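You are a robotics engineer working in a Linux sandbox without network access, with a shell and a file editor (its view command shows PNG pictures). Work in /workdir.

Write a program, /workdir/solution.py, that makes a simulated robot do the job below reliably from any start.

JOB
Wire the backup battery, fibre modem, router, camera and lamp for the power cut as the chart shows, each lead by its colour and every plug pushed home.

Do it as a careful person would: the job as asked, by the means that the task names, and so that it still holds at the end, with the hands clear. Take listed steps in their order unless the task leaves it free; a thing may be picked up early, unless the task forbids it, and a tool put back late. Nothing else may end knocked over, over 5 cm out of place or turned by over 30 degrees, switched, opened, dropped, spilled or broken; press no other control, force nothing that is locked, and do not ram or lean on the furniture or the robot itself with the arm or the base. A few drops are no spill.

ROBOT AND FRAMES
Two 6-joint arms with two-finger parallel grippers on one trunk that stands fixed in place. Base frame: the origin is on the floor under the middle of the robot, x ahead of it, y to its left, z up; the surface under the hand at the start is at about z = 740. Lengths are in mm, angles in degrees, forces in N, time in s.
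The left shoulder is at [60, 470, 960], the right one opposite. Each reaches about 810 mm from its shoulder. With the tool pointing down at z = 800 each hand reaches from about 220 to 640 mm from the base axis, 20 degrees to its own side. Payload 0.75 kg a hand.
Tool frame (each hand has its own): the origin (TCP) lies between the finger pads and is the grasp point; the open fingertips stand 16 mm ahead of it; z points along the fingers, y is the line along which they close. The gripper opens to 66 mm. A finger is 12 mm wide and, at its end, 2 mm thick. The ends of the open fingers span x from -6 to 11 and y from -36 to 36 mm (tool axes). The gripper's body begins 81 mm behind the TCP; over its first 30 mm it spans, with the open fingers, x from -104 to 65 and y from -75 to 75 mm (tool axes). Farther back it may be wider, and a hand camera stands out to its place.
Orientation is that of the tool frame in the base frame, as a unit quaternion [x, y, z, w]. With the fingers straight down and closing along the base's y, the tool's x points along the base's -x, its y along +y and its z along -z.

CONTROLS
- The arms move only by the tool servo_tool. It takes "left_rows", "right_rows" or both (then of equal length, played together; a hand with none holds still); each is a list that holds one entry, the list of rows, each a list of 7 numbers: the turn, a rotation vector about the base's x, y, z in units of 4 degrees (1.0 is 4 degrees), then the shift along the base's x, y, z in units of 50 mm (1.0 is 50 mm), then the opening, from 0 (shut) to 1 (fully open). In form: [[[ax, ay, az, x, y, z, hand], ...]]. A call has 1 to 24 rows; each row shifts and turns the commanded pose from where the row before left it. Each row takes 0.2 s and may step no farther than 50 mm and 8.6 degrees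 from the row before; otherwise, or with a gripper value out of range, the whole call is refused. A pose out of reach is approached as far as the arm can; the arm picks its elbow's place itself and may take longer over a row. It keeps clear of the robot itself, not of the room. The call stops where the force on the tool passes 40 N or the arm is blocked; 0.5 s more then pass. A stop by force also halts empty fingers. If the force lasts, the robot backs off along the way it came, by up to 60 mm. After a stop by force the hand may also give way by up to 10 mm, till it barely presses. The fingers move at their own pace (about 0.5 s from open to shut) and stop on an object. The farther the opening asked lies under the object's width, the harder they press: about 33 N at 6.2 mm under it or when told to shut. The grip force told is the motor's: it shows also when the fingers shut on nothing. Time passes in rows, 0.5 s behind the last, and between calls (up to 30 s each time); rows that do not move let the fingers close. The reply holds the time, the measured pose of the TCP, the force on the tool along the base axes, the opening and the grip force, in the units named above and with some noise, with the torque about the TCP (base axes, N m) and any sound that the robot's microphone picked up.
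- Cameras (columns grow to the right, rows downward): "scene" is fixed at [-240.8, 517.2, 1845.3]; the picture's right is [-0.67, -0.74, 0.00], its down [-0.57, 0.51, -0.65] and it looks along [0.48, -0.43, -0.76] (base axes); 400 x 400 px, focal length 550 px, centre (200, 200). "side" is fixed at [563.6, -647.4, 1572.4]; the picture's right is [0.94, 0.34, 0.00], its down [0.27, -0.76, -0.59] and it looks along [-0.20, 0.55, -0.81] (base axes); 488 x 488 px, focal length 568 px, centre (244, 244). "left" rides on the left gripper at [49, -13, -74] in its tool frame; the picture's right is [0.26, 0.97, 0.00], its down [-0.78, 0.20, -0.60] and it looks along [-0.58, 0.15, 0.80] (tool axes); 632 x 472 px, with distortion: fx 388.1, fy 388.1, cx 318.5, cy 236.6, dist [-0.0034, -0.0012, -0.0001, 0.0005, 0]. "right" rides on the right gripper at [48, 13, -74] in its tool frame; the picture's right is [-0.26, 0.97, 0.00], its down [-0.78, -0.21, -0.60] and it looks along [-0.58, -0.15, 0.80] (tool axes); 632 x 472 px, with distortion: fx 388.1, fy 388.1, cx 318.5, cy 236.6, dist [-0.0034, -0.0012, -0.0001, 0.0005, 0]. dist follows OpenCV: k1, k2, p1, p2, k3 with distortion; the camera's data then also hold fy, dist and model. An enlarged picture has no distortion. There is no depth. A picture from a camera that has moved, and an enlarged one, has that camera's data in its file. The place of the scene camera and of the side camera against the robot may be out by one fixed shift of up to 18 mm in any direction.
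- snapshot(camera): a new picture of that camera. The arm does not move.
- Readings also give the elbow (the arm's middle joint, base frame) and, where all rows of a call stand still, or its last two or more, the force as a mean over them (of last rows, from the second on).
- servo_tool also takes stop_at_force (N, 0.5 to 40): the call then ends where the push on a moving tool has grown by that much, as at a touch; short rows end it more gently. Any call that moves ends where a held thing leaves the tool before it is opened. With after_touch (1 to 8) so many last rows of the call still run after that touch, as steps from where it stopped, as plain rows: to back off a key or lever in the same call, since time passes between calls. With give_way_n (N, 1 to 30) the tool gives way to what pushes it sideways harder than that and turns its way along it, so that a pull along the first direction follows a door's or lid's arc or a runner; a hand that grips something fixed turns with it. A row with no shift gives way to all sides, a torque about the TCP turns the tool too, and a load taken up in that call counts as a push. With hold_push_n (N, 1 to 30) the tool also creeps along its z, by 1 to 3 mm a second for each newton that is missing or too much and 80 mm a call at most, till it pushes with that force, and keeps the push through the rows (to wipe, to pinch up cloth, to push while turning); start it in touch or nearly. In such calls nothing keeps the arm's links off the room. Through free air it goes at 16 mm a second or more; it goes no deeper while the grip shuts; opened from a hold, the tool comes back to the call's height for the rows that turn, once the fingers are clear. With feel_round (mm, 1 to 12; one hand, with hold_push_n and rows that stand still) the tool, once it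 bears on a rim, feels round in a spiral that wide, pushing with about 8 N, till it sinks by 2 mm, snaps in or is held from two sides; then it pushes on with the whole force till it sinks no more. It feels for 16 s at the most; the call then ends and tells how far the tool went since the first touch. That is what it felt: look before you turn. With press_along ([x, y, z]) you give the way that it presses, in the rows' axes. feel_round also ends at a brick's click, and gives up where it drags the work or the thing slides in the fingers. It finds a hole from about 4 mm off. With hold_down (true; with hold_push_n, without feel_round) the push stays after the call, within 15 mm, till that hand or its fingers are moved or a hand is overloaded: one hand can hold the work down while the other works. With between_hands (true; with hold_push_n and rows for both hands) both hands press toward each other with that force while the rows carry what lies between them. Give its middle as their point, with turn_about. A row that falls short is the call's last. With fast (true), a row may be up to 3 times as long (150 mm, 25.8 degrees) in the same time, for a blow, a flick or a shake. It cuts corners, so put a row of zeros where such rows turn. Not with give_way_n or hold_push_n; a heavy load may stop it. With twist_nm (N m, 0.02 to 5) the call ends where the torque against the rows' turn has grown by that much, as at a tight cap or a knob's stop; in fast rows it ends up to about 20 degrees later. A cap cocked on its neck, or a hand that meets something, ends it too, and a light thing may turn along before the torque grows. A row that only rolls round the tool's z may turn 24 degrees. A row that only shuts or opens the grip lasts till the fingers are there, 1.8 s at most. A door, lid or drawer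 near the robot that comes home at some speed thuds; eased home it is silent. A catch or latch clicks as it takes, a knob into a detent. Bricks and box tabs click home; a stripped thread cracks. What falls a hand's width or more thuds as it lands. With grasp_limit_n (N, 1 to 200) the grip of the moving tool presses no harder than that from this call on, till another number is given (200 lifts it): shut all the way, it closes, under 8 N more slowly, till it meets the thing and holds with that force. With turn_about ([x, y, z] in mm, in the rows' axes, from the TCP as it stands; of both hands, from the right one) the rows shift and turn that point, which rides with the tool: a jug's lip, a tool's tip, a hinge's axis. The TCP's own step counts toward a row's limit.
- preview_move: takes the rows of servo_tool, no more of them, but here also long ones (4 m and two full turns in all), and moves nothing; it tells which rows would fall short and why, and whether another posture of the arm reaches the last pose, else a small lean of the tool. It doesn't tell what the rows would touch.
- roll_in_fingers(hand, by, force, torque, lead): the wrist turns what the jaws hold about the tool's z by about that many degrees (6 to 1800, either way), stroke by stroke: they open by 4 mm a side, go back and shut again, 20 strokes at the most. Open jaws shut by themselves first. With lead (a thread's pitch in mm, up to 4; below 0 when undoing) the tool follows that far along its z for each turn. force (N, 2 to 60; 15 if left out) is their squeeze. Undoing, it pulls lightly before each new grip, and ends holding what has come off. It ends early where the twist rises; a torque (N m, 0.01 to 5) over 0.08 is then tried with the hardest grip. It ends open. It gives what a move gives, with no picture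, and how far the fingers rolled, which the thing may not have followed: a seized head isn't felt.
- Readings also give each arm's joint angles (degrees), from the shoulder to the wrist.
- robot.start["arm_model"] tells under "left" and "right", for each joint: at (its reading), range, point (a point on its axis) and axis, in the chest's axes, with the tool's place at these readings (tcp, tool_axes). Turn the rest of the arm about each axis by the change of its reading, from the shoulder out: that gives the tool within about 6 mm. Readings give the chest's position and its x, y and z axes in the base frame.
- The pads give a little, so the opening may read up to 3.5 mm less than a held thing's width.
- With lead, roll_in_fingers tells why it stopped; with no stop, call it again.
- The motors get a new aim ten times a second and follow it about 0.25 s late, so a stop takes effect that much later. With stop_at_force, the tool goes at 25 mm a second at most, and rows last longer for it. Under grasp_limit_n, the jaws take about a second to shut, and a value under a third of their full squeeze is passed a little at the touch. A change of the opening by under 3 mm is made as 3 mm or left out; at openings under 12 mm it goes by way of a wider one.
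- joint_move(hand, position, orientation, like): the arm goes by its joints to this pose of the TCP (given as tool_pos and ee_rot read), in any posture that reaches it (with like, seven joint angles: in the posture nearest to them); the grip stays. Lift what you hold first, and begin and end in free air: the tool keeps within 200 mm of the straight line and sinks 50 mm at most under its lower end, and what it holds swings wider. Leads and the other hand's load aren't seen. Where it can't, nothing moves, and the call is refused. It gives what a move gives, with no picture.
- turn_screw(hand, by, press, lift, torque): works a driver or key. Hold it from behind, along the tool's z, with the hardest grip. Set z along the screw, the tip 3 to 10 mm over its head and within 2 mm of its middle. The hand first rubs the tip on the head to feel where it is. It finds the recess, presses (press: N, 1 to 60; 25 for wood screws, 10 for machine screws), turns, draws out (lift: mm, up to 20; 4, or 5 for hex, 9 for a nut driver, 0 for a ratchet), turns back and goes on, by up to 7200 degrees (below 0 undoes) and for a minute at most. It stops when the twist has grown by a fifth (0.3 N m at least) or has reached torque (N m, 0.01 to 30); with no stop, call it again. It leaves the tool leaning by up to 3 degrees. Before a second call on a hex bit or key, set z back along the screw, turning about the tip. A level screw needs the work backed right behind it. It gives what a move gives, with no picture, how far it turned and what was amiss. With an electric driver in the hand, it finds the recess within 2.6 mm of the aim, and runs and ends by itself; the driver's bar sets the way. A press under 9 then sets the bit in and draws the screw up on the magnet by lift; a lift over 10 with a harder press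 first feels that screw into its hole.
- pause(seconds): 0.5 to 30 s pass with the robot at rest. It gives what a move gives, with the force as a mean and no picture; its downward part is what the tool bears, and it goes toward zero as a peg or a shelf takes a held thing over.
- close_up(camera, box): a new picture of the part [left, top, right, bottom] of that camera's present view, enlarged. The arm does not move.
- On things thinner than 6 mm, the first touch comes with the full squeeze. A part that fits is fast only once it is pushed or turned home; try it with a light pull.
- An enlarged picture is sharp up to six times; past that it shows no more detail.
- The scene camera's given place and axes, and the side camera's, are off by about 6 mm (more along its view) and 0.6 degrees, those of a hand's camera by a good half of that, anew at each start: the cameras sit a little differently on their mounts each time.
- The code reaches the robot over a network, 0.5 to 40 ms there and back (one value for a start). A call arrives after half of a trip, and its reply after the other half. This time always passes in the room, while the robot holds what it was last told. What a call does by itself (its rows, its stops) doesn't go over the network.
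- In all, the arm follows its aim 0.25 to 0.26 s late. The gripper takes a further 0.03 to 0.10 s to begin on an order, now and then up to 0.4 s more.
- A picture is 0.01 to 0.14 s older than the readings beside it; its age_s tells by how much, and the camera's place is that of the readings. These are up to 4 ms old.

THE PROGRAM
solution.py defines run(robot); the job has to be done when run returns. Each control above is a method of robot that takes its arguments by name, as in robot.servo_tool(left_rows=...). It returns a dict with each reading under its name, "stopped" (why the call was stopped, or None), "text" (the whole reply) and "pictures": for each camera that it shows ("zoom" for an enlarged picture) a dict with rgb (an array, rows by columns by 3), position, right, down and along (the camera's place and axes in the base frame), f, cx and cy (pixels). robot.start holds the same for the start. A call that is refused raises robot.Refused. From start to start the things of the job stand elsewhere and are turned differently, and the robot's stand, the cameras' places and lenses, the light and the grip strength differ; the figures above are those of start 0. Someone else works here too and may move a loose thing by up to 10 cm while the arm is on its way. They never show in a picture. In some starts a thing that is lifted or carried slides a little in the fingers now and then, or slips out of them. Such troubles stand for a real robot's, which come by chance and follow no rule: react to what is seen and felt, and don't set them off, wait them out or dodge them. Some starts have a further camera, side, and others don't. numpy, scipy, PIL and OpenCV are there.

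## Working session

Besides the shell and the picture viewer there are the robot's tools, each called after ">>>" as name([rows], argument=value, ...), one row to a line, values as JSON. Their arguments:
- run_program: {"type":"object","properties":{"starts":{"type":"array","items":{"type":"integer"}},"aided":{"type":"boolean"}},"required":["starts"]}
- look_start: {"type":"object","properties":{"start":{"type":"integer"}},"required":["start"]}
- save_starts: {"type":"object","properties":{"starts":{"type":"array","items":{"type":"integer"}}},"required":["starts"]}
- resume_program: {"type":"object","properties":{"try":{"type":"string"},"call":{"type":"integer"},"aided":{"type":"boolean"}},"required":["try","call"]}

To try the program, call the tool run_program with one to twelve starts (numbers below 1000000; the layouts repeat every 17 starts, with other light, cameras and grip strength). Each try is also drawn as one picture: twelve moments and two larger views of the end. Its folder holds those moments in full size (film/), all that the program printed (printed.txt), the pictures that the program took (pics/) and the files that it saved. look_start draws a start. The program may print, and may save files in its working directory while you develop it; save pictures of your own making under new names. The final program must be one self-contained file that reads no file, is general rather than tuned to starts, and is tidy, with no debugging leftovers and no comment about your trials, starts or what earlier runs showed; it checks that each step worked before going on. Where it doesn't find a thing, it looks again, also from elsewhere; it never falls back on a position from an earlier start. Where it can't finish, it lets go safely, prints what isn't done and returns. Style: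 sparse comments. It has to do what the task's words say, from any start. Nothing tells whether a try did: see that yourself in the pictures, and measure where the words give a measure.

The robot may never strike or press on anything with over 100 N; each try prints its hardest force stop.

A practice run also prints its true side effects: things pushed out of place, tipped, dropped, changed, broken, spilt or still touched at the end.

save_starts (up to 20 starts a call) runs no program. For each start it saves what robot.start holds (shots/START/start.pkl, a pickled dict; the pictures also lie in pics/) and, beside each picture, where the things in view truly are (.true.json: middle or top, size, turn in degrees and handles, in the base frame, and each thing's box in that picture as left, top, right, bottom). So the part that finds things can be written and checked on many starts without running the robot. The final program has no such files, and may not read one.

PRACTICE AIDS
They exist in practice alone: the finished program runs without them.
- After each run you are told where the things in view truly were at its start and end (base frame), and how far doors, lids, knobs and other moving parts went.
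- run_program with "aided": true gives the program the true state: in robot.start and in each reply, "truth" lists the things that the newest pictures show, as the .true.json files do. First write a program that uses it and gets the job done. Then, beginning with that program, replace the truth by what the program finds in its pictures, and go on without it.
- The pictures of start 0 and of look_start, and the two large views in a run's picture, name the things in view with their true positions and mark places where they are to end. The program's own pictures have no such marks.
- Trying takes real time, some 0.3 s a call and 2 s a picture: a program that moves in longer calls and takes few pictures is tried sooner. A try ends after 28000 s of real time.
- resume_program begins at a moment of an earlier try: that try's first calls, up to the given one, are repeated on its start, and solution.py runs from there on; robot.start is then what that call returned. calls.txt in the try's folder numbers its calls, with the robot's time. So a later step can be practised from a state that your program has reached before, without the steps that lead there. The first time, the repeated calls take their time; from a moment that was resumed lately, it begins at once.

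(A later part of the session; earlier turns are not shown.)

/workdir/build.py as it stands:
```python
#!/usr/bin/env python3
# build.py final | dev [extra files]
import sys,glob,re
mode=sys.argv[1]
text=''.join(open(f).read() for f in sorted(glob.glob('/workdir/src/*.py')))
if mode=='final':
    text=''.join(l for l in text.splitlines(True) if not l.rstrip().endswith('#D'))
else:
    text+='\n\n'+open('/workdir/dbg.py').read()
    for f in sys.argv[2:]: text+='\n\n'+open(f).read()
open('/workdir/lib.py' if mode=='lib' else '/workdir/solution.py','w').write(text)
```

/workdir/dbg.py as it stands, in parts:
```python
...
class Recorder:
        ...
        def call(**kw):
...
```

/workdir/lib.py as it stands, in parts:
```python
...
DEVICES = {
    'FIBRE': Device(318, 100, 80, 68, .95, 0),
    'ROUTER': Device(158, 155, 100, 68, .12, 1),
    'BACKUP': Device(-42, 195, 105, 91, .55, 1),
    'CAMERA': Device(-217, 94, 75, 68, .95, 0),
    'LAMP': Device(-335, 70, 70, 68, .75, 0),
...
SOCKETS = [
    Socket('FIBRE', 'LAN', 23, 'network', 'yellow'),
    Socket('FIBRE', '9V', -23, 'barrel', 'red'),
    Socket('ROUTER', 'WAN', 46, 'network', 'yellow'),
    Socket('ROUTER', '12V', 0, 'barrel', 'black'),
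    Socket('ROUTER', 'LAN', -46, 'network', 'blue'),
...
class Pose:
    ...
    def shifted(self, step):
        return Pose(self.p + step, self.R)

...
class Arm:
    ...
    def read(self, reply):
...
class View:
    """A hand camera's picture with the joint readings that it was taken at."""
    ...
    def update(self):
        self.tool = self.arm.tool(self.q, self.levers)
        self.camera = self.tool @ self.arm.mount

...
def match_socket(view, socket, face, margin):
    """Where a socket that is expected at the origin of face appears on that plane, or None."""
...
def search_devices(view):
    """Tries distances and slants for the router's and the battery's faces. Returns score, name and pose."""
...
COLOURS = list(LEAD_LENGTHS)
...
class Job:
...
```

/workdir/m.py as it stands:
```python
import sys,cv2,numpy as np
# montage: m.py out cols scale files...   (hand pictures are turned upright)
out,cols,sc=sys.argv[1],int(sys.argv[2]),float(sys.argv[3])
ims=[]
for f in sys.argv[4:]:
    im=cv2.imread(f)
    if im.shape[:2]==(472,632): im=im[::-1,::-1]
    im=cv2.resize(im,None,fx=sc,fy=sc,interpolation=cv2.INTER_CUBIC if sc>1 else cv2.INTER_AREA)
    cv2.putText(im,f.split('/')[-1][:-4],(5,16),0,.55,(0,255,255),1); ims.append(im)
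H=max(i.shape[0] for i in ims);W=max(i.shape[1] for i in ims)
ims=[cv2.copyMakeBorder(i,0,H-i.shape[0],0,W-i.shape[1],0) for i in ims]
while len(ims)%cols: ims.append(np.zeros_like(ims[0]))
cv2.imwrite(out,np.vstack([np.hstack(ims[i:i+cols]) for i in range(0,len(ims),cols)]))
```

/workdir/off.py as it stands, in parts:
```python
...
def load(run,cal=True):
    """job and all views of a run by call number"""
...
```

```bash
cd /workdir && cat > sm.py <<'EOF'
import sys,re
# compact: one line per plan
for run in sys.argv[1:]:
    print('==',run); out=''; push=[]
    f=lambda l:[float(x) for x in re.findall(r'-?\d+\.?\d*(?:e-?\d+)?',l)]
    def fp():
        global push,out
        if push:
            P=[f(l) for l in push]; L=P[-2] if len(P)>1 else P[-1]
            out+=' F%d x%.1f'%(L[0],L[1]); push=[]
    def flush():
        global out
        fp()
        if out: print(out)
        out=''
    gaps=[]
    for l in open(f'runs/{run}/dbg.txt'):
        t=l.strip()
        if t.startswith('push'): push.append(l); continue
        if t.startswith('NOTE'):
            if 'heard' in l and 'snap' not in l: out+=' '+re.search(r'heard[^\']*',l).group(0)
            continue
        fp()
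        if t.startswith('PLAN'):
            flush(); m=re.search(r"PLAN (\d+) Socket\(device='(\w+)', label='([\w ]+)'.*colour='(\w+)'\) (\d+) (\w+) \((.*?)\) (.*)",t)
            out=f'{m[1]} {m[2][:3]} {m[3]} {m[4][:3]} c{m[5]} {m[6][0]} '+m[7].replace(' ','').replace(',0.7,0,',';')+('' if m[8]=='None' else ' RELAY')
        elif t.startswith('TROUBLE'): out+=' !! '+t[8:90]; flush()
        elif t.startswith(('Trace','time','nothing','not done','the ','File','rms')) or 'Error' in t: flush(); print(t[:150])
        elif t.startswith('fit'): out+=' '+t.split()[4][1:] if t.split()[4][0]=='0' else ' 1.'
        elif t.startswith('settled'): out+=' s%.1f'%f(t)[0]
        elif t.startswith('grip'): out+=' g%.1f'%f(t)[0]
        elif t.startswith('gap'): out+=' gap '+(t.split()[1] if 'None' in t else '%.1f'%f(t)[0])
    flush()
EOF
python3 sm.py 018_start9 018_start10 018_start11 018_start12; python3 m.py 2>&1 | head -3
```

```text
== 018_start9
rms 0.18279026194626039 56 [539.2    6.   742.56  -0.07   0.09   0.09   0.04  -0.14   0.     0.  ]
rms 0.24089422144934464 111 [537.81   3.   741.97  -0.21   0.13   0.13   0.13  -0.1   -0.09  -0.08]
 .89
85 FIB LAN yel c3 l 12,25,0;6 .83 g12.9 .97 s0.4 F18 x-1.3 .87 gap 0.1 .92
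142 ROU WAN yel c4 l 12,25,0;6 .81 g12.9 .97 s0.7 F20 x-0.0 .82 gap -0.4 .66
198 BAC 12V bla c23 r 12,25,20;6 .66 g10.1 .96 s0.3 F24 x2.0 .95 gap -0.8 .65
256 ROU 12V bla c12 l 12,25,-20;6 .67 g10.5 1. s0.4 F14 x0.7 .68 gap -0.3 .84
309 CAM 5V whi c2 r 12,25,0;6 .69 g11.9 .98 s0.2 F14 x-2.4 .65 gap 0.2 .92
363 BAC USB A whi c6 r 12,30,0;6 .45 g16.1 .42 s0.9 F12 x-8.8 .73 s1.1 s0.6 F20 x-4.7
the right arm was held up: stopped in row 3 (right hand): the arm was blocked; the commanded pose is now the measured one
 F0 x-1.8 .80 gap 0.5 1.
451 FIB 9V red c4 l 12,25,0;6 .81 g10.8 .95 s0.4 F22 x0.4 .93 gap -0.6 !! 509 the red plug is no longer where it was
 .85
526 BAC 9V red c21 r 12,10,0,4.3,0,6 RELAY .78 g10.1 .99
562 BAC 9V red c7 l 16,30,0;6 .84 g10.1 .96 s0.4 F20 x-0.1 .86 gap -0.7 .88
619 LAM 5V gre c3 r 12,25,0;6 .67 g11.9 .84 s0.6 F16 x-0.7 .68 gap -0.0 1.
674 BAC USB B gre c7 r 12,25,0;3 .96 g16.1 .81 s0.3 F28 x1.8 .77 gap -0.6 .88
734 ROU LAN blu c2 l 12,25,0;6 .81 g12.9 .88 s0.7 F16 x-1.1 .78 gap 1.2 .85
788 CAM LAN blu c2 r 12,25,0;6 .78 g12.9 1. s0.4 F14 x-0.5 .76 gap -0.8 .67 gap 0.0 .64 gap 0.0 .77 gap -0.7 .78 gap -0.1 .82 gap -0.1 .84 gap -1.0 .87 gap -0.6 .78 gap 1.1 .71 gap 0.2 .79 gap -0.2 .85 gap -0.7 .83 gap -0.2
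time 1553.670238494873 850
== 018_start10
rms 0.1810088303162998 63 [ 539.23 -147.6   741.51   -0.4     0.02    0.08    0.08   -0.01    0.     -0.15]
rms 0.20231530234923106 124 [ 539.45 -146.49  741.42   -0.4    -0.13    0.18    0.06   -0.08   -0.08   -0.09]
 .85
85 CAM 5V whi c8 r 16,25,0;6 .80 g11.9 .79 s0.7 F9 x-1.4 .66 gap 0.5 .81
137 BAC USB A whi c12 r 12,25,-20;6 .74 g16.3 .28 s1.0 s1.0 s1.2 F12 x-9.1 .55 s1.0 s0.7 F24 x1.5 .75 gap -0.0 .85
240 FIB LAN yel c5 l 12,25,0;6 .78 g12.9 .99 s0.3 F16 x-1.4 .83 gap -0.4 !! 295 the yellow plug is no longer where it was
 !! 313 the yellow plug is no longer where it was
 !! 331 the yellow plug is no longer where it was
 !! 349 the yellow plug is no longer where it was
 .92
366 BAC USB B gre c5 r 12,25,0;3 .81 g15.6 .97 s0.7 F22 x-1.6 .83 gap 0.4 .87
424 LAM 5V gre c7 r 12,20,0;6 .83 g11.9 .82 s0.8 F12 x-7.5 .83 s0.7 F18 x-1.2 .64 gap -0.3 .96
501 FIB 9V red c2 l 12,25,0;6 .83 g10.5 .90 s0.2 F20 x-0.3 .85 gap -1.0 .88
557 BAC 9V red c5 r 12,25,0;3 .82 g10.5 1. s1.2 s0.4 F22 x-3.7
the right arm was held up: stopped in row 3 (right hand): the arm was blocked; the commanded pose is now the measured one
 F0 x1.9 .85 gap -1.2 !! 624 the yellow plug is no longer where it was
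 .63
641 BAC 12V bla c30 r 12,25,0;3 .63 g10.5 heard: pop .68 heard: pop, pop s19.9 s1.1 s0.4 F20 x1.4 .94 gap -0.8 .51
713 ROU 12V bla c15 l 12,35,-10;6 .53 g10.5 .51 s0.3 F12 x-0.1 .60 gap 0.5 .84
765 CAM LAN blu c2 r 12,25,0;6 .80 g12.9 .99 s0.7 F18 x-1.0 .80 gap -0.9 1.
822 ROU LAN blu c5 r 12,35,0;6 .92 g12.9 .85 s0.4 F14 x-1.4 .82 gap 1.3 !! 876 the yellow plug is no longer where it was
 .74
893 ROU WAN yel c27 r 12,10,0,4.3,0,6 RELAY .71 g12.6 .90
929 ROU WAN yel c18 l 9,25,0;6 .65 g12.9 .99 s0.4 F16 x-1.1 .86 gap -0.3 .80 gap -0.2 .85 gap -0.9 .86 gap 0.2 .62 gap 0.5 .81 gap 0.7 .86 gap -0.3 .95 gap -0.4 .77 gap 0.1 .00 .00 .00 gap None .80 gap -0.3 .13 .13 .12 gap None .00 .00 .00 gap None .81
1021 CAM 5V whi c22 r 16,20,-20;3 .72 g11.9 .91 s0.5 F14 x-0.9 .59 gap 1.0 .83
1075 BAC USB B gre c2 r 12,25,0;6 .81 g15.6 .99 s0.3 F18 x-1.0 .84 gap 0.2 .85
1131 LAM 5V gre c32 r 16,25,-10;6 .68 g11.9 .62 s0.3 F12 x-8.6 .64 s0.3 F12 x-6.7 !! 1184 the green plug does not go in
 .00 .00 .00 gap None .89
1216 LAM 5V gre c6 r 12,20,0;6 .84 g11.9 .81 s0.9 F24 x-1.3 .61 gap 0.0 .61 gap -0.0 .58 gap 1.1 .80 gap -0.4 .79 gap 0.3 .76 gap 0.3 .91 gap -0.6 .85 gap -0.8 .81 gap 1.2 .50 gap 0.3 .82 gap 0.1 .94 gap -0.7 .80 gap -0.1
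time 2250.6227259635925 1283
== 018_start11
nothing is wired: the left camera does not find the devices
time 40.988866329193115 13
== 018_start12
rms 0.22610646254853928 54 [533.08   5.44 738.28  -0.25   0.07   0.22   0.18   0.22  -0.23  -0.39]
rms 0.308891914775298 112 [534.78   6.56 738.76  -0.04   0.07   0.08   0.07   0.02  -0.06  -0.11]
 .81
86 FIB LAN yel c6 l 16,20,0;6 .81 g12.8 .88 s0.3 F18 x0.1 .80 gap -0.1 .88
142 ROU WAN yel c7 l 12,25,10;6 .73 g12.8 .99 s0.4 F12 x-13.7 .99 s0.6 F22 x-2.6 .82 gap 0.7 .87
220 CAM 5V whi c12 r 12,25,20;6 .68 g12.8 .59 s0.4 F12 x-6.1 .73 s0.7 F12 x-6.7 !! 273 the white plug does not go in
 .13 .14 .13 gap None .94
305 FIB 9V red c2 l 12,25,0;6 .85 g10.4 .88 s0.3 F24 x1.6 .94 gap -0.9 !! 361 a place cannot be looked at
 .90
380 BAC 9V red c27 r 12,10,15,4.3,0,6 RELAY .76 g10.4 .94
417 BAC 9V red c11 l 16,35,0;6 .83 g10.4 1. s0.5 F12 x-0.6 .85 gap -0.4 .90
474 LAM 5V gre c4 r 12,25,0;6 .32 g12.0 .66 s0.5 F3 x-2.2 .67 gap 0.6 .74
525 BAC USB B gre c49 l 5,10,0;3 RELAY .57 g16.0 .71
561 BAC USB B gre c31 r 12,25,0;6 .70 g16.0 .71 s0.7 F16 x-1.6 .84 gap -0.0 !! 615 the black plug is no longer where it was
 .64
632 BAC 12V bla c10 r 12,25,0;6 .59 g10.4 .95 s0.8 F16 x0.6 .95 gap -1.5 !! 686 the black plug is no longer where it was
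 !! 704 the black plug is no longer where it was
 !! 722 the black plug is no longer where it was
 !! 740 the black plug is no longer where it was
 .54
761 BAC USB A whi c18 r 16,25,-20;6 .16 !! 763 the white plug is not where it was
 !! 781 the black plug is no longer where it was
 .70
798 CAM 5V whi c26 r 16,30,0;3 .78 g12.0 .63 s1.1 s1.2 s0.7 F12 x-6.0 .53 s1.3 s0.6 F22 x-1.0 .68 gap 1.5 !! 901 the white plug is no longer where it was
 !! 919 the white plug is no longer where it was
 .78
936 BAC USB A whi c18 l 12,10,0,4.3,0,6 RELAY .72 g16.0 .75
976 BAC USB A whi c20 r 12,30,0;3 .74 g16.0 .98 s0.3 F14 x-2.3 .75 gap 1.2 .90
1031 CAM LAN blu c2 r 12,25,0;6 .71 g12.8 .90 s0.7 F12 x-3.8 .82 gap 0.6 .84
1083 ROU LAN blu c2 l 12,25,0;6 .81 g12.8 .92 s0.2 F20 x-0.1 .78 gap 0.9 .81 gap -0.2 .85 gap -1.2 .81 gap 0.3 .08 .08 .09 gap None .74 gap 0.9 .85 gap -0.1 .91 gap -0.7 .75 gap 0.9 .75 gap -0.3 .80 gap 0.5 .70 gap 1.2 .68 gap 0.5 .25
1198 ROU 12V bla c54 l 12,25,0;3 .15 !! 1200 the black plug is not where it was
 .80 gap -0.7 .84 gap -1.3 .80 gap 0.5 .08 .09 .09 gap None .74 gap 0.8 .84 gap 0.1 .92 gap -1.4 .75 gap 0.7 .81 gap 0.7 .80 gap 0.5 .69 gap 1.3 .70 gap 0.5 .29
1293 ROU 12V bla c33 l 16,15,0;6 .26 !! 1299 the left arm was held up: out of reach
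 .42
1333 ROU 12V bla c25 l 5,10,0;3 RELAY .41 g10.4 .81
1370 ROU 12V bla c35 l 9,30,0;6 .91 g10.4 .80 s0.9 F14 x1.8 .68 gap -0.3 .83 gap -0.3 .85 gap -1.2 .83 gap 0.3 .68 gap -0.2 .76 gap 0.8 .84 gap 0.0 .89 gap -1.7 .81 gap 0.5 .81 gap -0.3 .80 gap 0.1 .69 gap 1.5 .70 gap 0.5
time 2452.381556034088 1432
Traceback (most recent call last):
  File "/workdir/m.py", line 3, in <module>
    out,cols,sc=sys.argv[1],int(sys.argv[2]),float(sys.argv[3])
```

```bash
cd /workdir && cat m.py; ls runs/018_start9/film | head -20; cat runs/018_start9/printed.txt | head; python3 m.py v/a.png 3 0.7 runs/018_start9/chart.png runs/018_start10/chart.png runs/018_start12/chart.png
```

```text
import sys,cv2,numpy as np
# montage: m.py out cols scale files...   (hand pictures are turned upright)
out,cols,sc=sys.argv[1],int(sys.argv[2]),float(sys.argv[3])
ims=[]
for f in sys.argv[4:]:
    im=cv2.imread(f)
    if im.shape[:2]==(472,632): im=im[::-1,::-1]
    im=cv2.resize(im,None,fx=sc,fy=sc,interpolation=cv2.INTER_CUBIC if sc>1 else cv2.INTER_AREA)
    cv2.putText(im,f.split('/')[-1][:-4],(5,16),0,.55,(0,255,255),1); ims.append(im)
H=max(i.shape[0] for i in ims);W=max(i.shape[1] for i in ims)
ims=[cv2.copyMakeBorder(i,0,H-i.shape[0],0,W-i.shape[1],0) for i in ims]
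while len(ims)%cols: ims.append(np.zeros_like(ims[0]))
cv2.imwrite(out,np.vstack([np.hstack(ims[i:i+cols]) for i in range(0,len(ims),cols)]))
00_0s.png
01_42s.png
02_92s.png
03_141s.png
04_200s.png
05_278s.png
06_429s.png
07_596s.png
08_773s.png
09_902s.png
10_1054s.png
11_1200s.png
```

View /workdir/runs/018_start9/film.png

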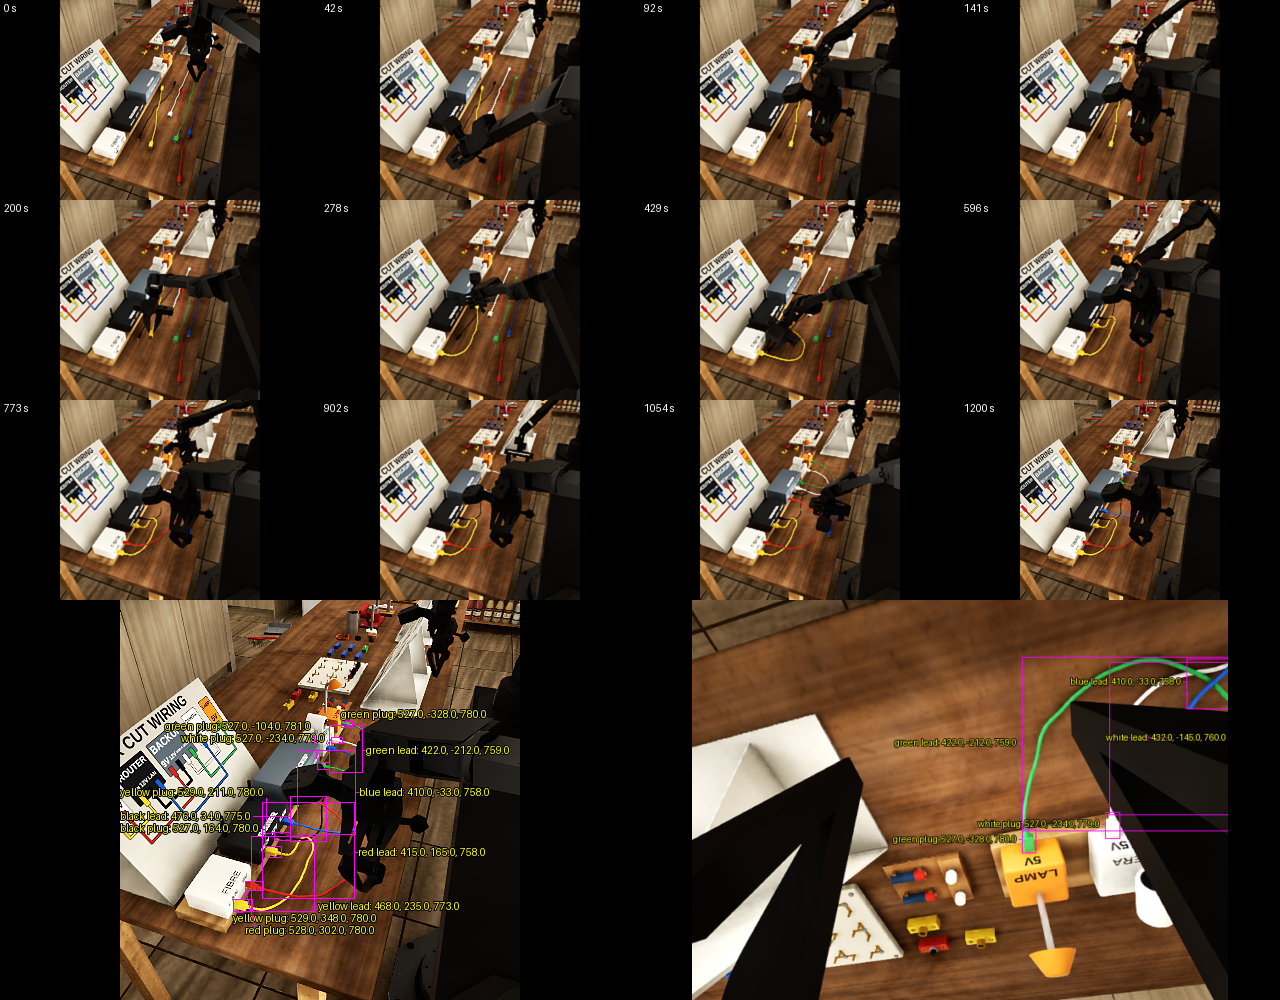

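View /workdir/v/a.png

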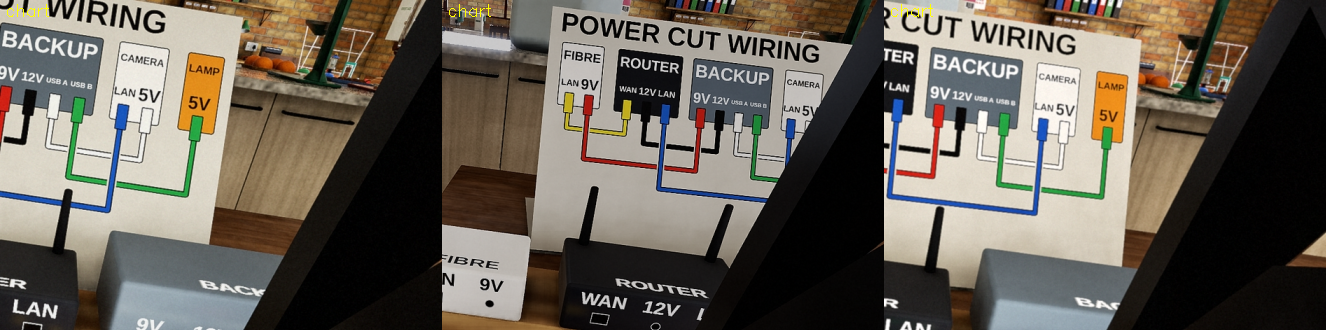

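```bash
cd /workdir && cat runs/018_start11/dbg.txt | cut -c1-150; python3 m.py v/a.png 3 0.66 runs/018_start11/pics/*left.png; ls runs/018_start11/pics; python3 - <<'EOF'
import json,glob
for s in range(17):
    f=glob.glob(f'/workdir/shots/{s}/pics/*scene.true.json')
    T=json.load(open(f[0]))
    T=T if isinstance(T,list) else T.get('things',T)
    if s==0: print([t.get('name') for t in T], T[0])
EOF
```

```text
find left ROUTER 0.5815407633781433 [433.85  25.43 780.25] 0.0
find left ROUTER 0.7335675954818726 [437.66  23.68 779.21] -9.0
find left ROUTER 0.45576968789100647 [397.46 180.03 770.31] 0.0
find left ROUTER 0.5599882006645203 [435.28  23.23 781.89] 0.0
find left ROUTER 0.7711987495422363 [430.13  22.65 785.32] -9.0
find left ROUTER 0.6124271154403687 [436.28  20.64 776.18] 0.0
nothing is wired: the left camera does not find the devices
time 40.988866329193115 13
000_left.json
000_left.png
000_right.json
000_right.png
000_scene.json
000_scene.png
000_side.json
000_side.png
004_left.json
004_left.png
006_left.json
006_left.png
009_left.json
009_left.png
011_left.json
011_left.png
014_left.json
014_left.png
016_left.json
016_left.png
['yellow lead', 'yellow plug', 'yellow plug', 'white lead', 'white plug', 'white plug', 'black lead', 'black plug', 'black plug', 'green lead', 'green plug', 'green plug', 'red lead', 'red plug', 'red plug', 'blue lead'] {'name': 'yellow lead', 'centre': [422.0, 44.0, 743.0], 'corners': [[399.0, 206.0, 746.0], [399.0, 206.0, 746.0], [456.0, -115.0, 746.0], [456.0, -115.0, 746.0]], 'top_z': 746.0, 'box': [108, 200, 194, 284]}
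```

View /workdir/v/a.png

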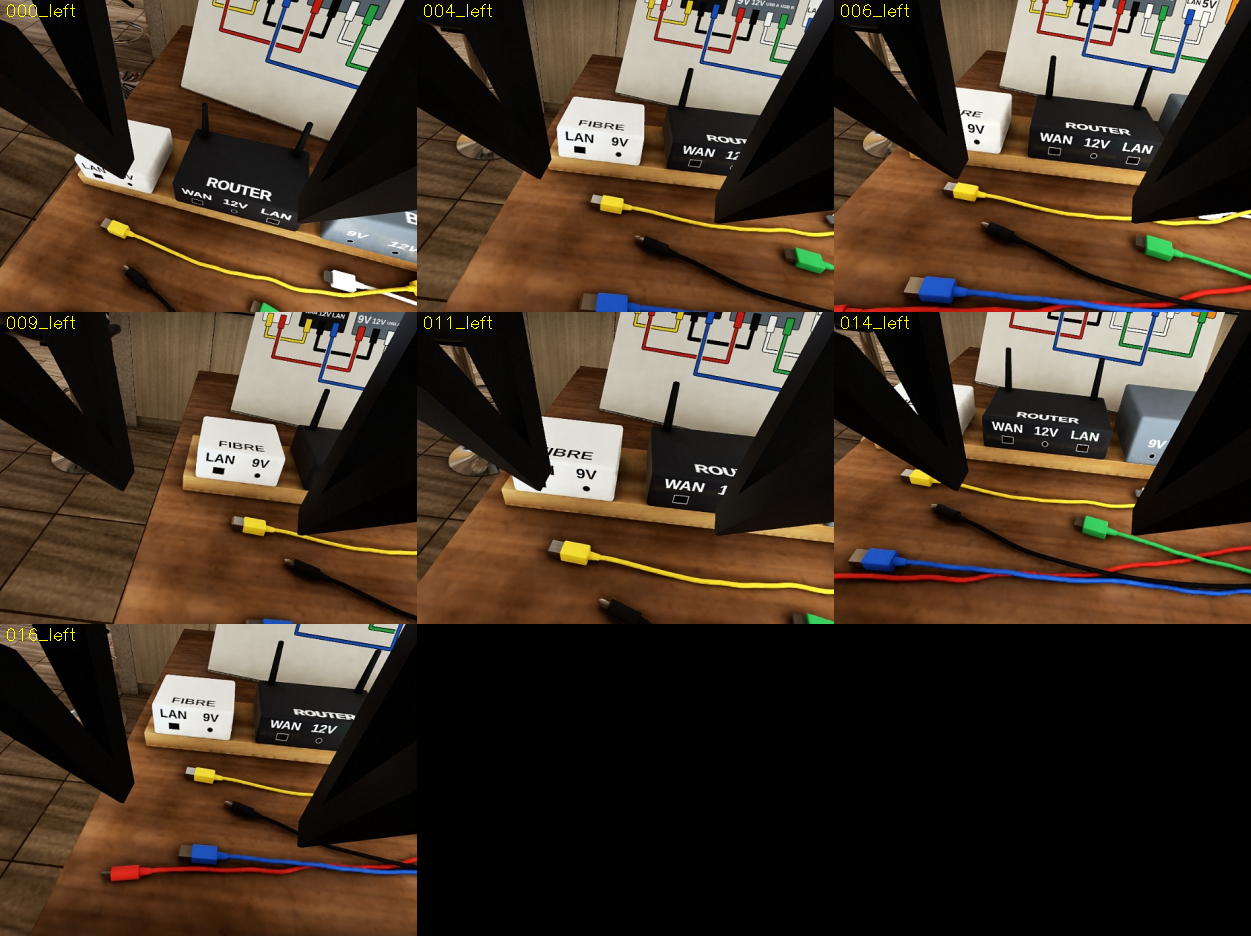

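```bash
cd /workdir && ./build.py lib && cat off.py && cat > t16.py <<'EOF'
import pickle,lib,cv2,numpy as np
from lib import *
L=pickle.load(open('runs/018_start11/log.pkl','rb'))
class R: start=L['start']
job=Job(R); arm=job.arms[0]; ims=[]
bm=lib.best_match
for n,name,kw,r in L['record']:
    if name=='servo_tool': arm.read(r)
    if name=='snapshot':
        p=dict(r['pictures']['left']); p['rgb']=cv2.imdecode(p['png'],1); v=View(arm,p)
        lib.best_match=bm
        score,nm,face=search_devices(v)
        if score<.7: continue
        def spy(i,t):
            s,pl=bm(i,t); print('   %.2f'%s,pl/4,end=''); ims.append(cv2.resize(i,(160,140))); ims.append(cv2.resize(t*255,(160,140))); return s,pl
        lib.best_match=spy
        for s in SOCKETS:
            if s.device==nm: print(n,s.label,end=''); print(match_socket(v,s,face.shifted(face.R[:,1]*s.y),6) is not None)
while len(ims)%8: ims.append(ims[0]*0)
cv2.imwrite('v/a.png',np.vstack([np.hstack(ims[i:i+8]) for i in range(0,len(ims),8)]))
EOF
python3 t16.py
```

```text
from lib import *
import lib
class FR:
    def __init__(s,st): s.start=st
def load(run,cal=True):
    """job and all views of a run by call number"""
    L=pickle.load(open(f'runs/{run}/log.pkl','rb')); job=Job(FR(L['start']))
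    if cal:
        C=pickle.load(open(f'runs/{run}/cal.pkl','rb')); job.board.set_state(C['state'])
        for a,e in zip(job.arms,C['errors']): a.set_errors(e)
    V={}
    import glob
    files=sorted(f for f in glob.glob(f'runs/{run}/pics/*.png') if not os.path.basename(f).startswith('000'))
    for n,name,kw,r in L['record']:
        if 'left_tool_pos' in r:
            for a in job.arms: a.read(r)
        if name in('snapshot','close_up') and kw['camera'] in('left','right'):
            a=job.arms[kw['camera']=='right']; key='zoom' if name=='close_up' else a.side
            p=dict(r['pictures'][key]); p['rgb']=cv2.imdecode(p['png'],1) if 'png' in p else cv2.imread(files.pop(0))[...,::-1]
            V[n]=View(a,p); V[n].call=n; V[n].width=a.width; V[n].truth=r.get('truth')
    return job,V,L
5 WAN   0.85 [6.28 6.66]   0.84 [1.5  3.63]True
5 12V   0.79 [6.41 5.69]   0.90 [1.75 3.48]True
5 LAN   0.72 [4.71 5.32]   0.80 [1.3  2.82]False
11 WAN   0.85 [6.02 6.33]   0.84 [1.32 3.21]True
11 12V   0.79 [6.62 5.84]   0.89 [1.5  2.99]True
11 LAN   0.73 [5.37 5.6 ]   0.79 [1.08 2.6 ]False[ WARN:0@11.550] global loadsave.cpp:1063 imwrite_ Unsupported depth image for selected encoder is fallbacked to CV_8U.
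```

View /workdir/v/a.png

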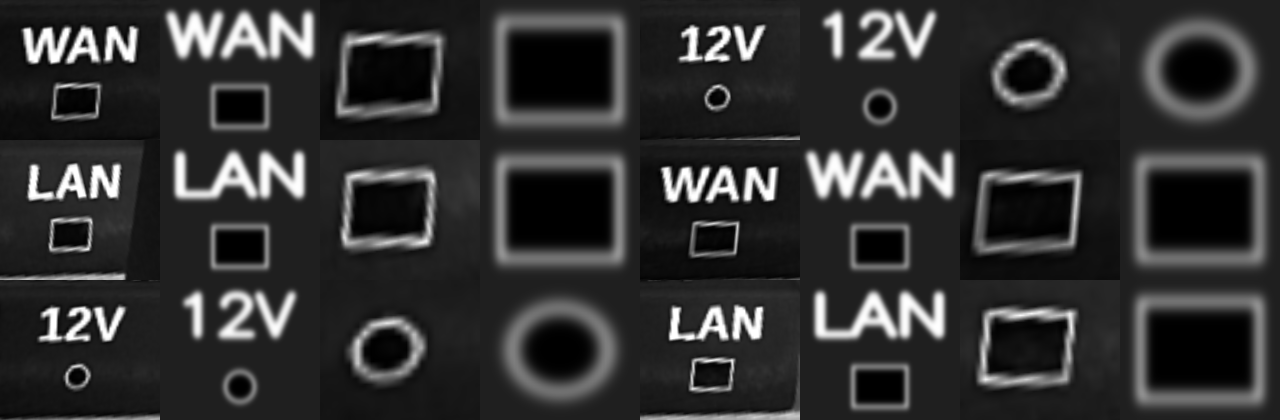

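```bash
cd /workdir && grep -n "pop" runs/018_start10/dbg.txt | cut -c1-120; ls runs/018_start10/map*; grep -n -A14 "^PLAN 641" runs/018_start10/dbg.txt | cut -c1-170; cat > gp.py <<'EOF'
import sys,pickle,cv2,numpy as np
# gp.py run cols scale calls...   montage of the pictures of these calls (or a range a-b)
run,cols,sc=sys.argv[1],int(sys.argv[2]),float(sys.argv[3])
L=pickle.load(open(f'runs/{run}/log.pkl','rb')); want=set()
for a in sys.argv[4:]:
    lo,hi=(a.split('-')*2)[:2]; want|=set(range(int(lo),int(hi)+1))
ims=[]
for n,name,kw,r in L['record']:
    if n in want and r.get('pictures'):
        for k,p in r['pictures'].items():
            im=cv2.imdecode(p['png'],1)[::-1,::-1,::-1]; im=(255*(im/255.)**.75).astype('u1')
            im=cv2.resize(im,(int(632*sc),int(472*sc)),interpolation=cv2.INTER_AREA); cv2.putText(im,f'{n} {kw["camera"]}',(4,14),0,.5,(0,255,255)); ims.append(im)
while len(ims)%cols: ims.append(ims[0]*0)
cv2.imwrite('v/a.png',np.vstack([np.hstack(ims[i:i+cols]) for i in range(0,len(ims),cols)]))
EOF
python3 gp.py 018_start10 4 0.5 625-690
```

```text
322:  NOTE 653 969.1 None ['heard: pop']
326:  NOTE 661 976.4 None ['heard: pop, pop']
runs/018_start10/map0082.png
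runs/018_start10/map0134.png
runs/018_start10/map0238.png
runs/018_start10/map0292.png
runs/018_start10/map0310.png
runs/018_start10/map0328.png
runs/018_start10/map0346.png
runs/018_start10/map0364.png
runs/018_start10/map0421.png
runs/018_start10/map0499.png
runs/018_start10/map0555.png
runs/018_start10/map0622.png
runs/018_start10/map0639.png
runs/018_start10/map0711.png
runs/018_start10/map0763.png
runs/018_start10/map0818.png
runs/018_start10/map0874.png
runs/018_start10/map0891.png
runs/018_start10/map0927.png
runs/018_start10/map1018.png
runs/018_start10/map1072.png
runs/018_start10/map1128.png
runs/018_start10/map1213.png
317:PLAN 641 Socket(device='BACKUP', label='12V', y=23, kind='barrel', colour='black') 30 right (12, 25, 0, 0.7, 0, 3) None
318-   fit 643 black barrel 0.63 [ 0.17 -0.05 -0.28  0.03 -3.04  0.4 ]
319-   at grasp [-0.34  0.88 -0.41] [ 0.25 -0.46  0.2 ]
320-   grip 10.5 12
321-   plug at [-130.79 -218.64    6.5 ] in hand [-7.97 -0.   18.87]
322-  NOTE 653 969.1 None ['heard: pop']
323-   fit 654 black barrel 0.68 [0.47 0.1  0.15 0.   0.48 1.14]
324-   socket None 10.5
325-CHECKPOINT 654
326-  NOTE 661 976.4 None ['heard: pop, pop']
327-   settled 19.915278900168506 [-27.08  19.92  -0.1 ] [ 3.17 -0.11  3.54]
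328-   settled 1.1304995582217385 [-1.27 -0.24  1.1 ] [0.16 0.34 0.23]
329-   settled 0.41474717505252 [-2.48 -0.28 -0.31] [ 0.33 -0.12  0.1 ]
330-   push 1.5 [-7.86  0.63  0.17] [0.07 0.16 0.11] [-9.4 -5.9  1.9] 10.5
331-   push 3 [-7.3   0.65  0.52] [-0.24 -0.02  0.19] [-9.  -4.   3.2] 10.5
```

View /workdir/v/a.png

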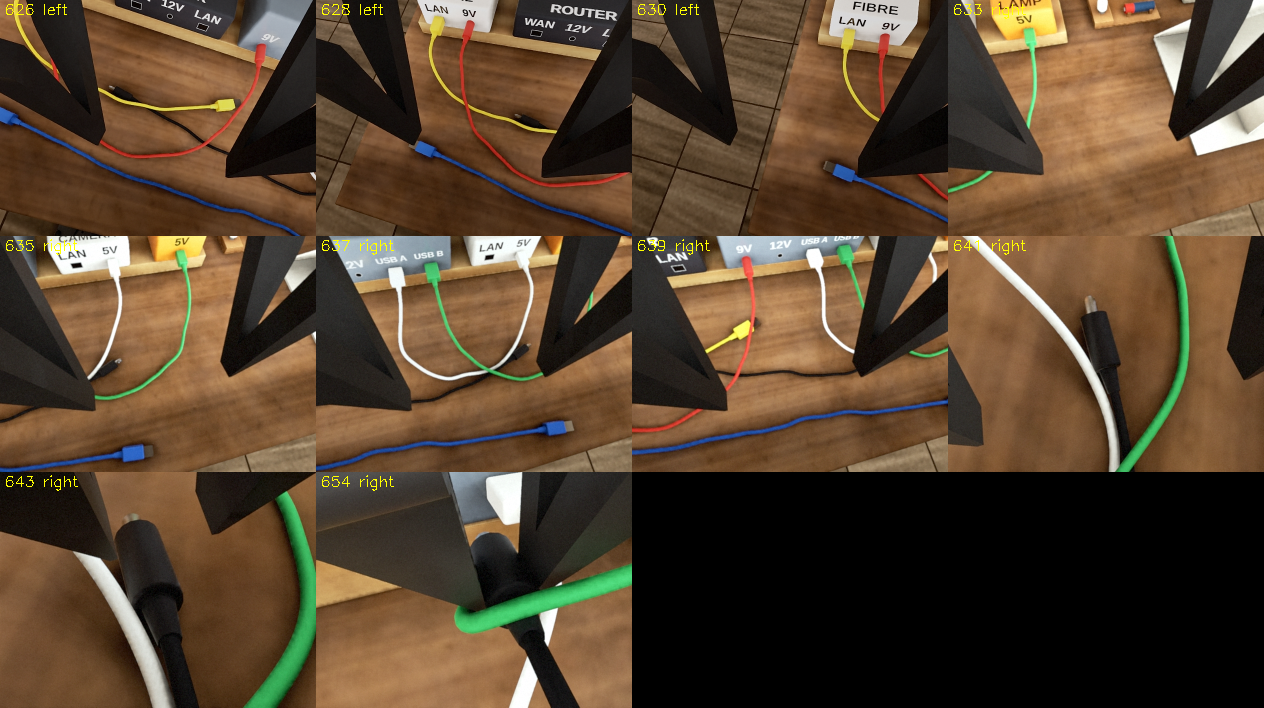

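```bash
cd /workdir && cat > t17.py <<'EOF'
import json,glob,pickle,numpy as np
from lib import *
B={s:pickle.load(open(f'runs/011_start{s}/cal.pkl','rb'))['state'][:2] for s in range(9)}
B.update({9:(539,6),10:(539,-144),11:(435,-135),12:(539,6)})
for s in sorted(B):
    T=json.load(open(glob.glob(f'shots/{s}/pics/*scene.true.json')[0])); T=T if isinstance(T,list) else T.get('things',T)
    out=[]
    for c in COLOURS:
        P=[np.array(t['centre'][:2])-B[s] for t in T if t['name']==c+' plug']
        if not P:
            t=[t for t in T if t['name']==c+' lead'][0]; P=[np.array(p[:2])-B[s] for p in t['corners'][::2]]
        P.sort(key=lambda p:-p[1]); S=[DEVICES[k.device].y+k.y for k in SOCKETS if k.colour==c]
        out.append((max(p[0] for p in P),f'{c[:3]} '+' '.join(f'({p[0]:4.0f},{p[1]:4.0f}{y-p[1]:+4.0f})' for p,y in zip(P,S))))
    print(s,np.round(B[s]).astype(int),'|'.join(o for _,o in sorted(out,reverse=True)))
EOF
python3 t17.py; python3 m.py v/a.png 1 1 runs/018_start10/map0292.png runs/018_start10/map0639.png runs/018_start12/map0685.png runs/018_start12/map0684.png runs/018_start12/map0683.png 2>/dev/null; ls runs/018_start12/map*| tr '\n' ' ' | sed 's/runs.018_start12.map//g'
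```

```text
0 [489 -42] yel ( -92, 270 +71) ( -26, -93+297)|whi ( -88, 131-196) ( -35,-267 +27)|bla (-143, 231 -73) (-117,-174+155)|gre (-167,  46-157) (-171,-405 +70)|blu (-183, 154 -42) (-200,-342+148)|red (-209, 299  -4) (-220,-196+223)
1 [496 -43] yel ( -99, 246 +95) ( -42,-119+323)|red (-147, 366 -71) ( -85,-127+154)|whi (-117,  63-128) (-126,-339 +99)|bla (-188, 208 -50) (-141,-196+177)|gre (-155,  93-204) (-177,-356 +21)|blu (-215, 305-193) (-203,-191  -3)
2 [490 -45] whi ( -33, 103-168) ( -24,-299 +59)|yel ( -75, 308 +33) ( -41, -61+265)|gre (-113, 143-254) ( -69,-306 -29)|blu ( -94, 221-109) (-150,-272 +78)|red (-204, 310 -15) (-105,-175+202)|bla (-109, 348-190) (-115, -59 +40)
3 [545 -89] yel ( -36, 325 +16) ( -27, -45+249)|bla ( -42, 220 -62) ( -78,-184+165)|gre ( -79,  84-195) (-156,-359 +24)|whi (-102, 147-212) (-136,-254 +14)|red (-128, 327 -32) (-151,-170+197)|blu (-258, 269-157) (-243,-227 +33)
4 [485 -46] whi ( -27, 134-199) ( -98,-258 +18)|bla ( -28, 203 -45) ( -72,-196+177)|yel ( -35, 293 +48) (-196, -19+223)|gre ( -95, 129-240) (-125,-321 -14)|blu (-150, 211 -99) (-193,-283 +89)|red (-168, 304  -9) (-197,-193+220)
5 [543  52] whi ( -23, -29 -36) ( -59,-429+189)|yel ( -71, 302 +39) ( -71, -65+269)|gre (-162, 105-216) ( -72,-336  +1)|bla (-110, 269-111) ( -72,-131+112)|blu (-244, 141 -29) (-182,-350+156)|red (-187, 226 +69) (-241,-259+286)
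6 [482 -93] gre ( -16,  65-176) (-174,-346 +11)|whi ( -30,  12 -77) ( -31,-389+149)|yel (-173, 226+115) ( -52,-122+326)|bla (-104, 208 -50) ( -79,-195+176)|blu (-106, 311-199) (-207,-174 -20)|red (-162, 370 -75) (-244,-120+147)
7 [488 -46] red (-166, 213 +82) ( -61,-272+299)|yel ( -73, 271 +70) ( -66, -98+302)|whi (-105, 177-242) (-203,-212 -28)|bla (-155, 273-115) (-127,-132+113)|gre (-176,  62-173) (-161,-377 +42)|blu (-236, 220-108) (-210,-276 +82)
8 [489 -43] yel ( -61, 355 -14) ( -65, -15+219)|bla (-165, 238 -80) ( -71,-156+137)|whi ( -95,  26 -91) ( -74,-376+136)|red (-109, 247 +48) (-185,-243+270)|gre (-172,  68-179) (-216,-381 +46)|blu (-212, 323-211) (-245,-171 -23)
9 [539   6] yel ( -96, 251 +90) ( -21,-111+315)|bla ( -36, 225 -67) ( -71,-177+158)|whi (-117,  59-124) (-115,-342+102)|red (-240, 353 -58) (-133,-131+158)|gre (-182, 189-300) (-175,-261 -74)|blu (-228, 122 -10) (-234,-374+180)
10 [ 539 -144] whi ( -32,  73-138) ( -46,-329 +89)|yel ( -80, 359 -18) ( -57, -10+214)|bla (-110, 205 -47) (-119,-202+183)|gre (-149, 125-236) (-116,-325 -10)|red (-136, 337 -42) (-213,-154+181)|blu (-182, 294-182) (-238,-199  +5)
11 [ 435 -135] yel ( -43, 289 +52) ( -10, -75+279)|whi ( -28,  13 -78) ( -39,-388+148)|red (-174, 344 -49) ( -73,-143+170)|gre ( -86,  88-199) (-168,-355 +20)|bla ( -90, 240 -82) (-106,-156+137)|blu (-148, 257-145) (-138,-239 +45)
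12 [539   6] yel ( -65, 367 -26) ( -35,  -2+206)|whi ( -94, 172-237) ( -41,-226 -14)|bla ( -44, 256 -98) (-157,-133+114)|red (-157, 331 -36) ( -64,-155+182)|gre ( -96, 114-225) ( -68,-335  +0)|blu (-238, 167 -55) (-239,-329+135)
0084.png 0139.png 0218.png 0303.png 0361.png 0376.png 0415.png 0468.png 0523.png 0559.png 0613.png 0630.png 0684.png 0701.png 0719.png 0737.png 0755.png 0779.png 0796.png 0898.png 0916.png 0934.png 0970.png 1028.png 1081.png 1137.png 1152.png 1196.png 1215.png 1230.png 1274.png 1289.png 1316.png 1331.png 1367.png 
```

```bash
cd /workdir && python3 gp.py 018_start10 3 0.5 295 624 876; cp v/a.png v/a1.png; python3 gp.py 018_start12 4 0.5 615 686 781 901 761 763 1198 1200; cp v/a.png v/a2.png;  python3 gp.py 018_start9 1 0.5 509; python3 - <<'EOF'
import cv2,numpy as np
a,b,c=[cv2.imread(f'/workdir/v/{n}.png') for n in ('a1','a','a2')]
m=[cv2.resize(cv2.imread(f'/workdir/runs/{n}.png'),(632,187),interpolation=cv2.INTER_AREA) for n in ('018_start10/map0292','018_start12/map0613','018_start12/map0684','018_start12/map0898')]
cv2.imwrite('/workdir/v/a.png',np.vstack([np.hstack([a,b]),c,np.hstack(m[:2]),np.hstack(m[2:])]))
EOF
grep -B8 "TROUBLE 686\|TROUBLE 901" runs/018_start12/dbg.txt | grep option | cut -c1-110
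```

```text
   option ROUTER 12V black 0.80 [-67.12 288.96] 66 -31 (10, 'left', (16, 30, 0, 0.7, 0, 3))
   option ROUTER LAN blue 0.92 [-239.   196.5] 90 120 (2, 'left', (12, 25, 0, 0.7, 0, 6))
   option CAMERA LAN blue 0.90 [-241.  -360.5] -90 121 (3, 'right', (12, 25, 0, 0.7, 0, 6))
   option BACKUP USB A white 0.68 [-124.51   26.68] 156 76 (22, 'right', (12, 25, -20, 0.7, 0, 3))
   option CAMERA 5V white 0.82 [-124.73 -302.59] -66 111 (38, 'right', (16, 30, 0, 0.7, 0, 6))
   option ROUTER 12V black 0.79 [-64.   290.39] 60 127 (31, 'left', (12, 25, 0, 0.7, 0, 3))
   option ROUTER LAN blue 0.89 [-239.   196.5] 90 120 (2, 'left', (12, 25, 0, 0.7, 0, 6))
   option CAMERA LAN blue 0.91 [-240.  -359.5] -90 120 (2, 'right', (12, 25, 0, 0.7, 0, 6))
   option BACKUP USB A white 0.83 [-122.    86.5] 90 8 (34, 'right', (12, 35, 0, 0.7, 0, 6))
```

View /workdir/v/a.png

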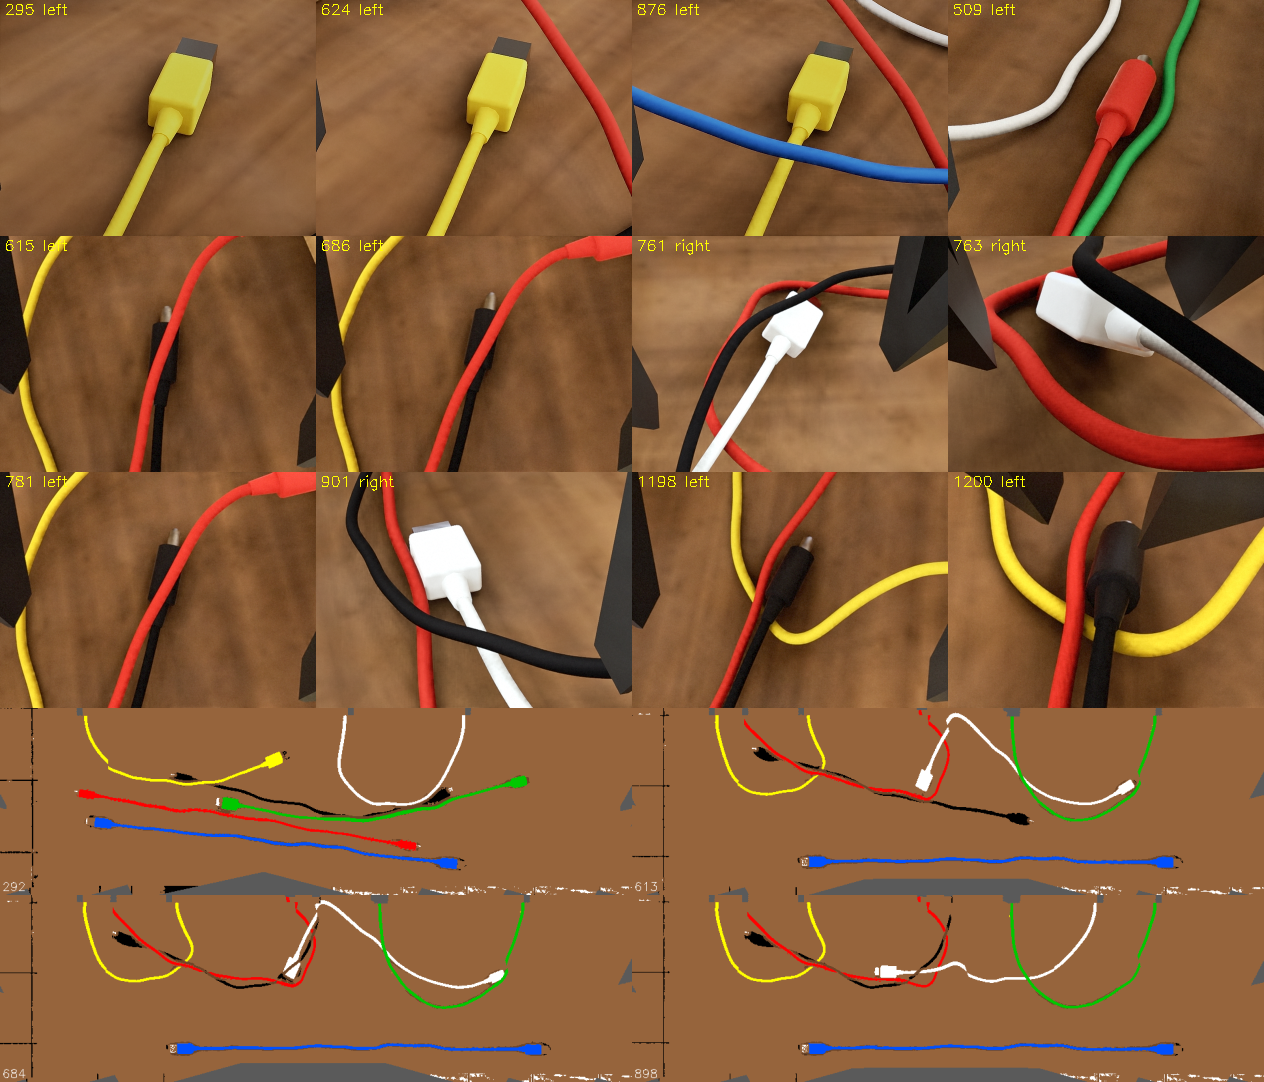

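```bash
cd /workdir && cat > gf.py <<'EOF'
import sys,re,cv2,numpy as np
# gf.py run:call[,call..] ...  montage of fit pictures by call number
ims=[]
for a in sys.argv[1:]:
    run,calls=a.split(':'); calls=set(calls.split(',')); k=0; L=[l for l in open(f'runs/{run}/dbg.txt')]
    for i,l in enumerate(L):
        if l.startswith('   fit '):
            n=int(re.search(r'views(\d)',l)[1]) if 'views' in l else (2 if L[i-1].startswith('PLAN') else 1)
            if l.split()[1] in calls:
                print(run,l.strip())
                for j in range(k,k+n):
                    p=cv2.imread(f'runs/{run}/fits{j//16}.png'); r,c=divmod(j%16,4); ims.append(p[r*280:r*280+280,c*320:c*320+320])
            k+=n
while len(ims)%4: ims.append(ims[0]*0)
cv2.imwrite('v/a.png',np.vstack([np.hstack(ims[i:i+4]) for i in range(0,len(ims),4)]))
EOF
for r in 9 10 12; do grep -B1 "   socket" runs/018_start$r/dbg.txt | grep "fit.*usb" | awk -v r=$r '{printf "%s:%s %s %s | ", r,$2,$4,$5}'; echo; done
```

```text
9:322 usb-c 0.98 | 9:377 usb-a 0.42 | 9:398 usb-a 0.73 | 9:632 usb-c 0.84 | 9:687 usb-a 0.81 | 
10:98 usb-c 0.79 | 10:150 usb-a 0.28 | 10:187 usb-a 0.55 | 10:379 usb-a 0.97 | 10:437 usb-c 0.82 | 10:458 usb-c 0.83 | 10:1034 usb-c 0.91 | 10:1088 usb-a 0.99 | 10:1144 usb-c 0.62 | 10:1165 usb-c 0.64 | 10:1229 usb-c 0.81 | 
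12:233 usb-c 0.59 | 12:254 usb-c 0.73 | 12:490 usb-c 0.66 | 12:574 usb-a 0.71 | 12:811 usb-c 0.63 | 12:848 usb-c 0.53 | 12:990 usb-a 0.98 | 
```

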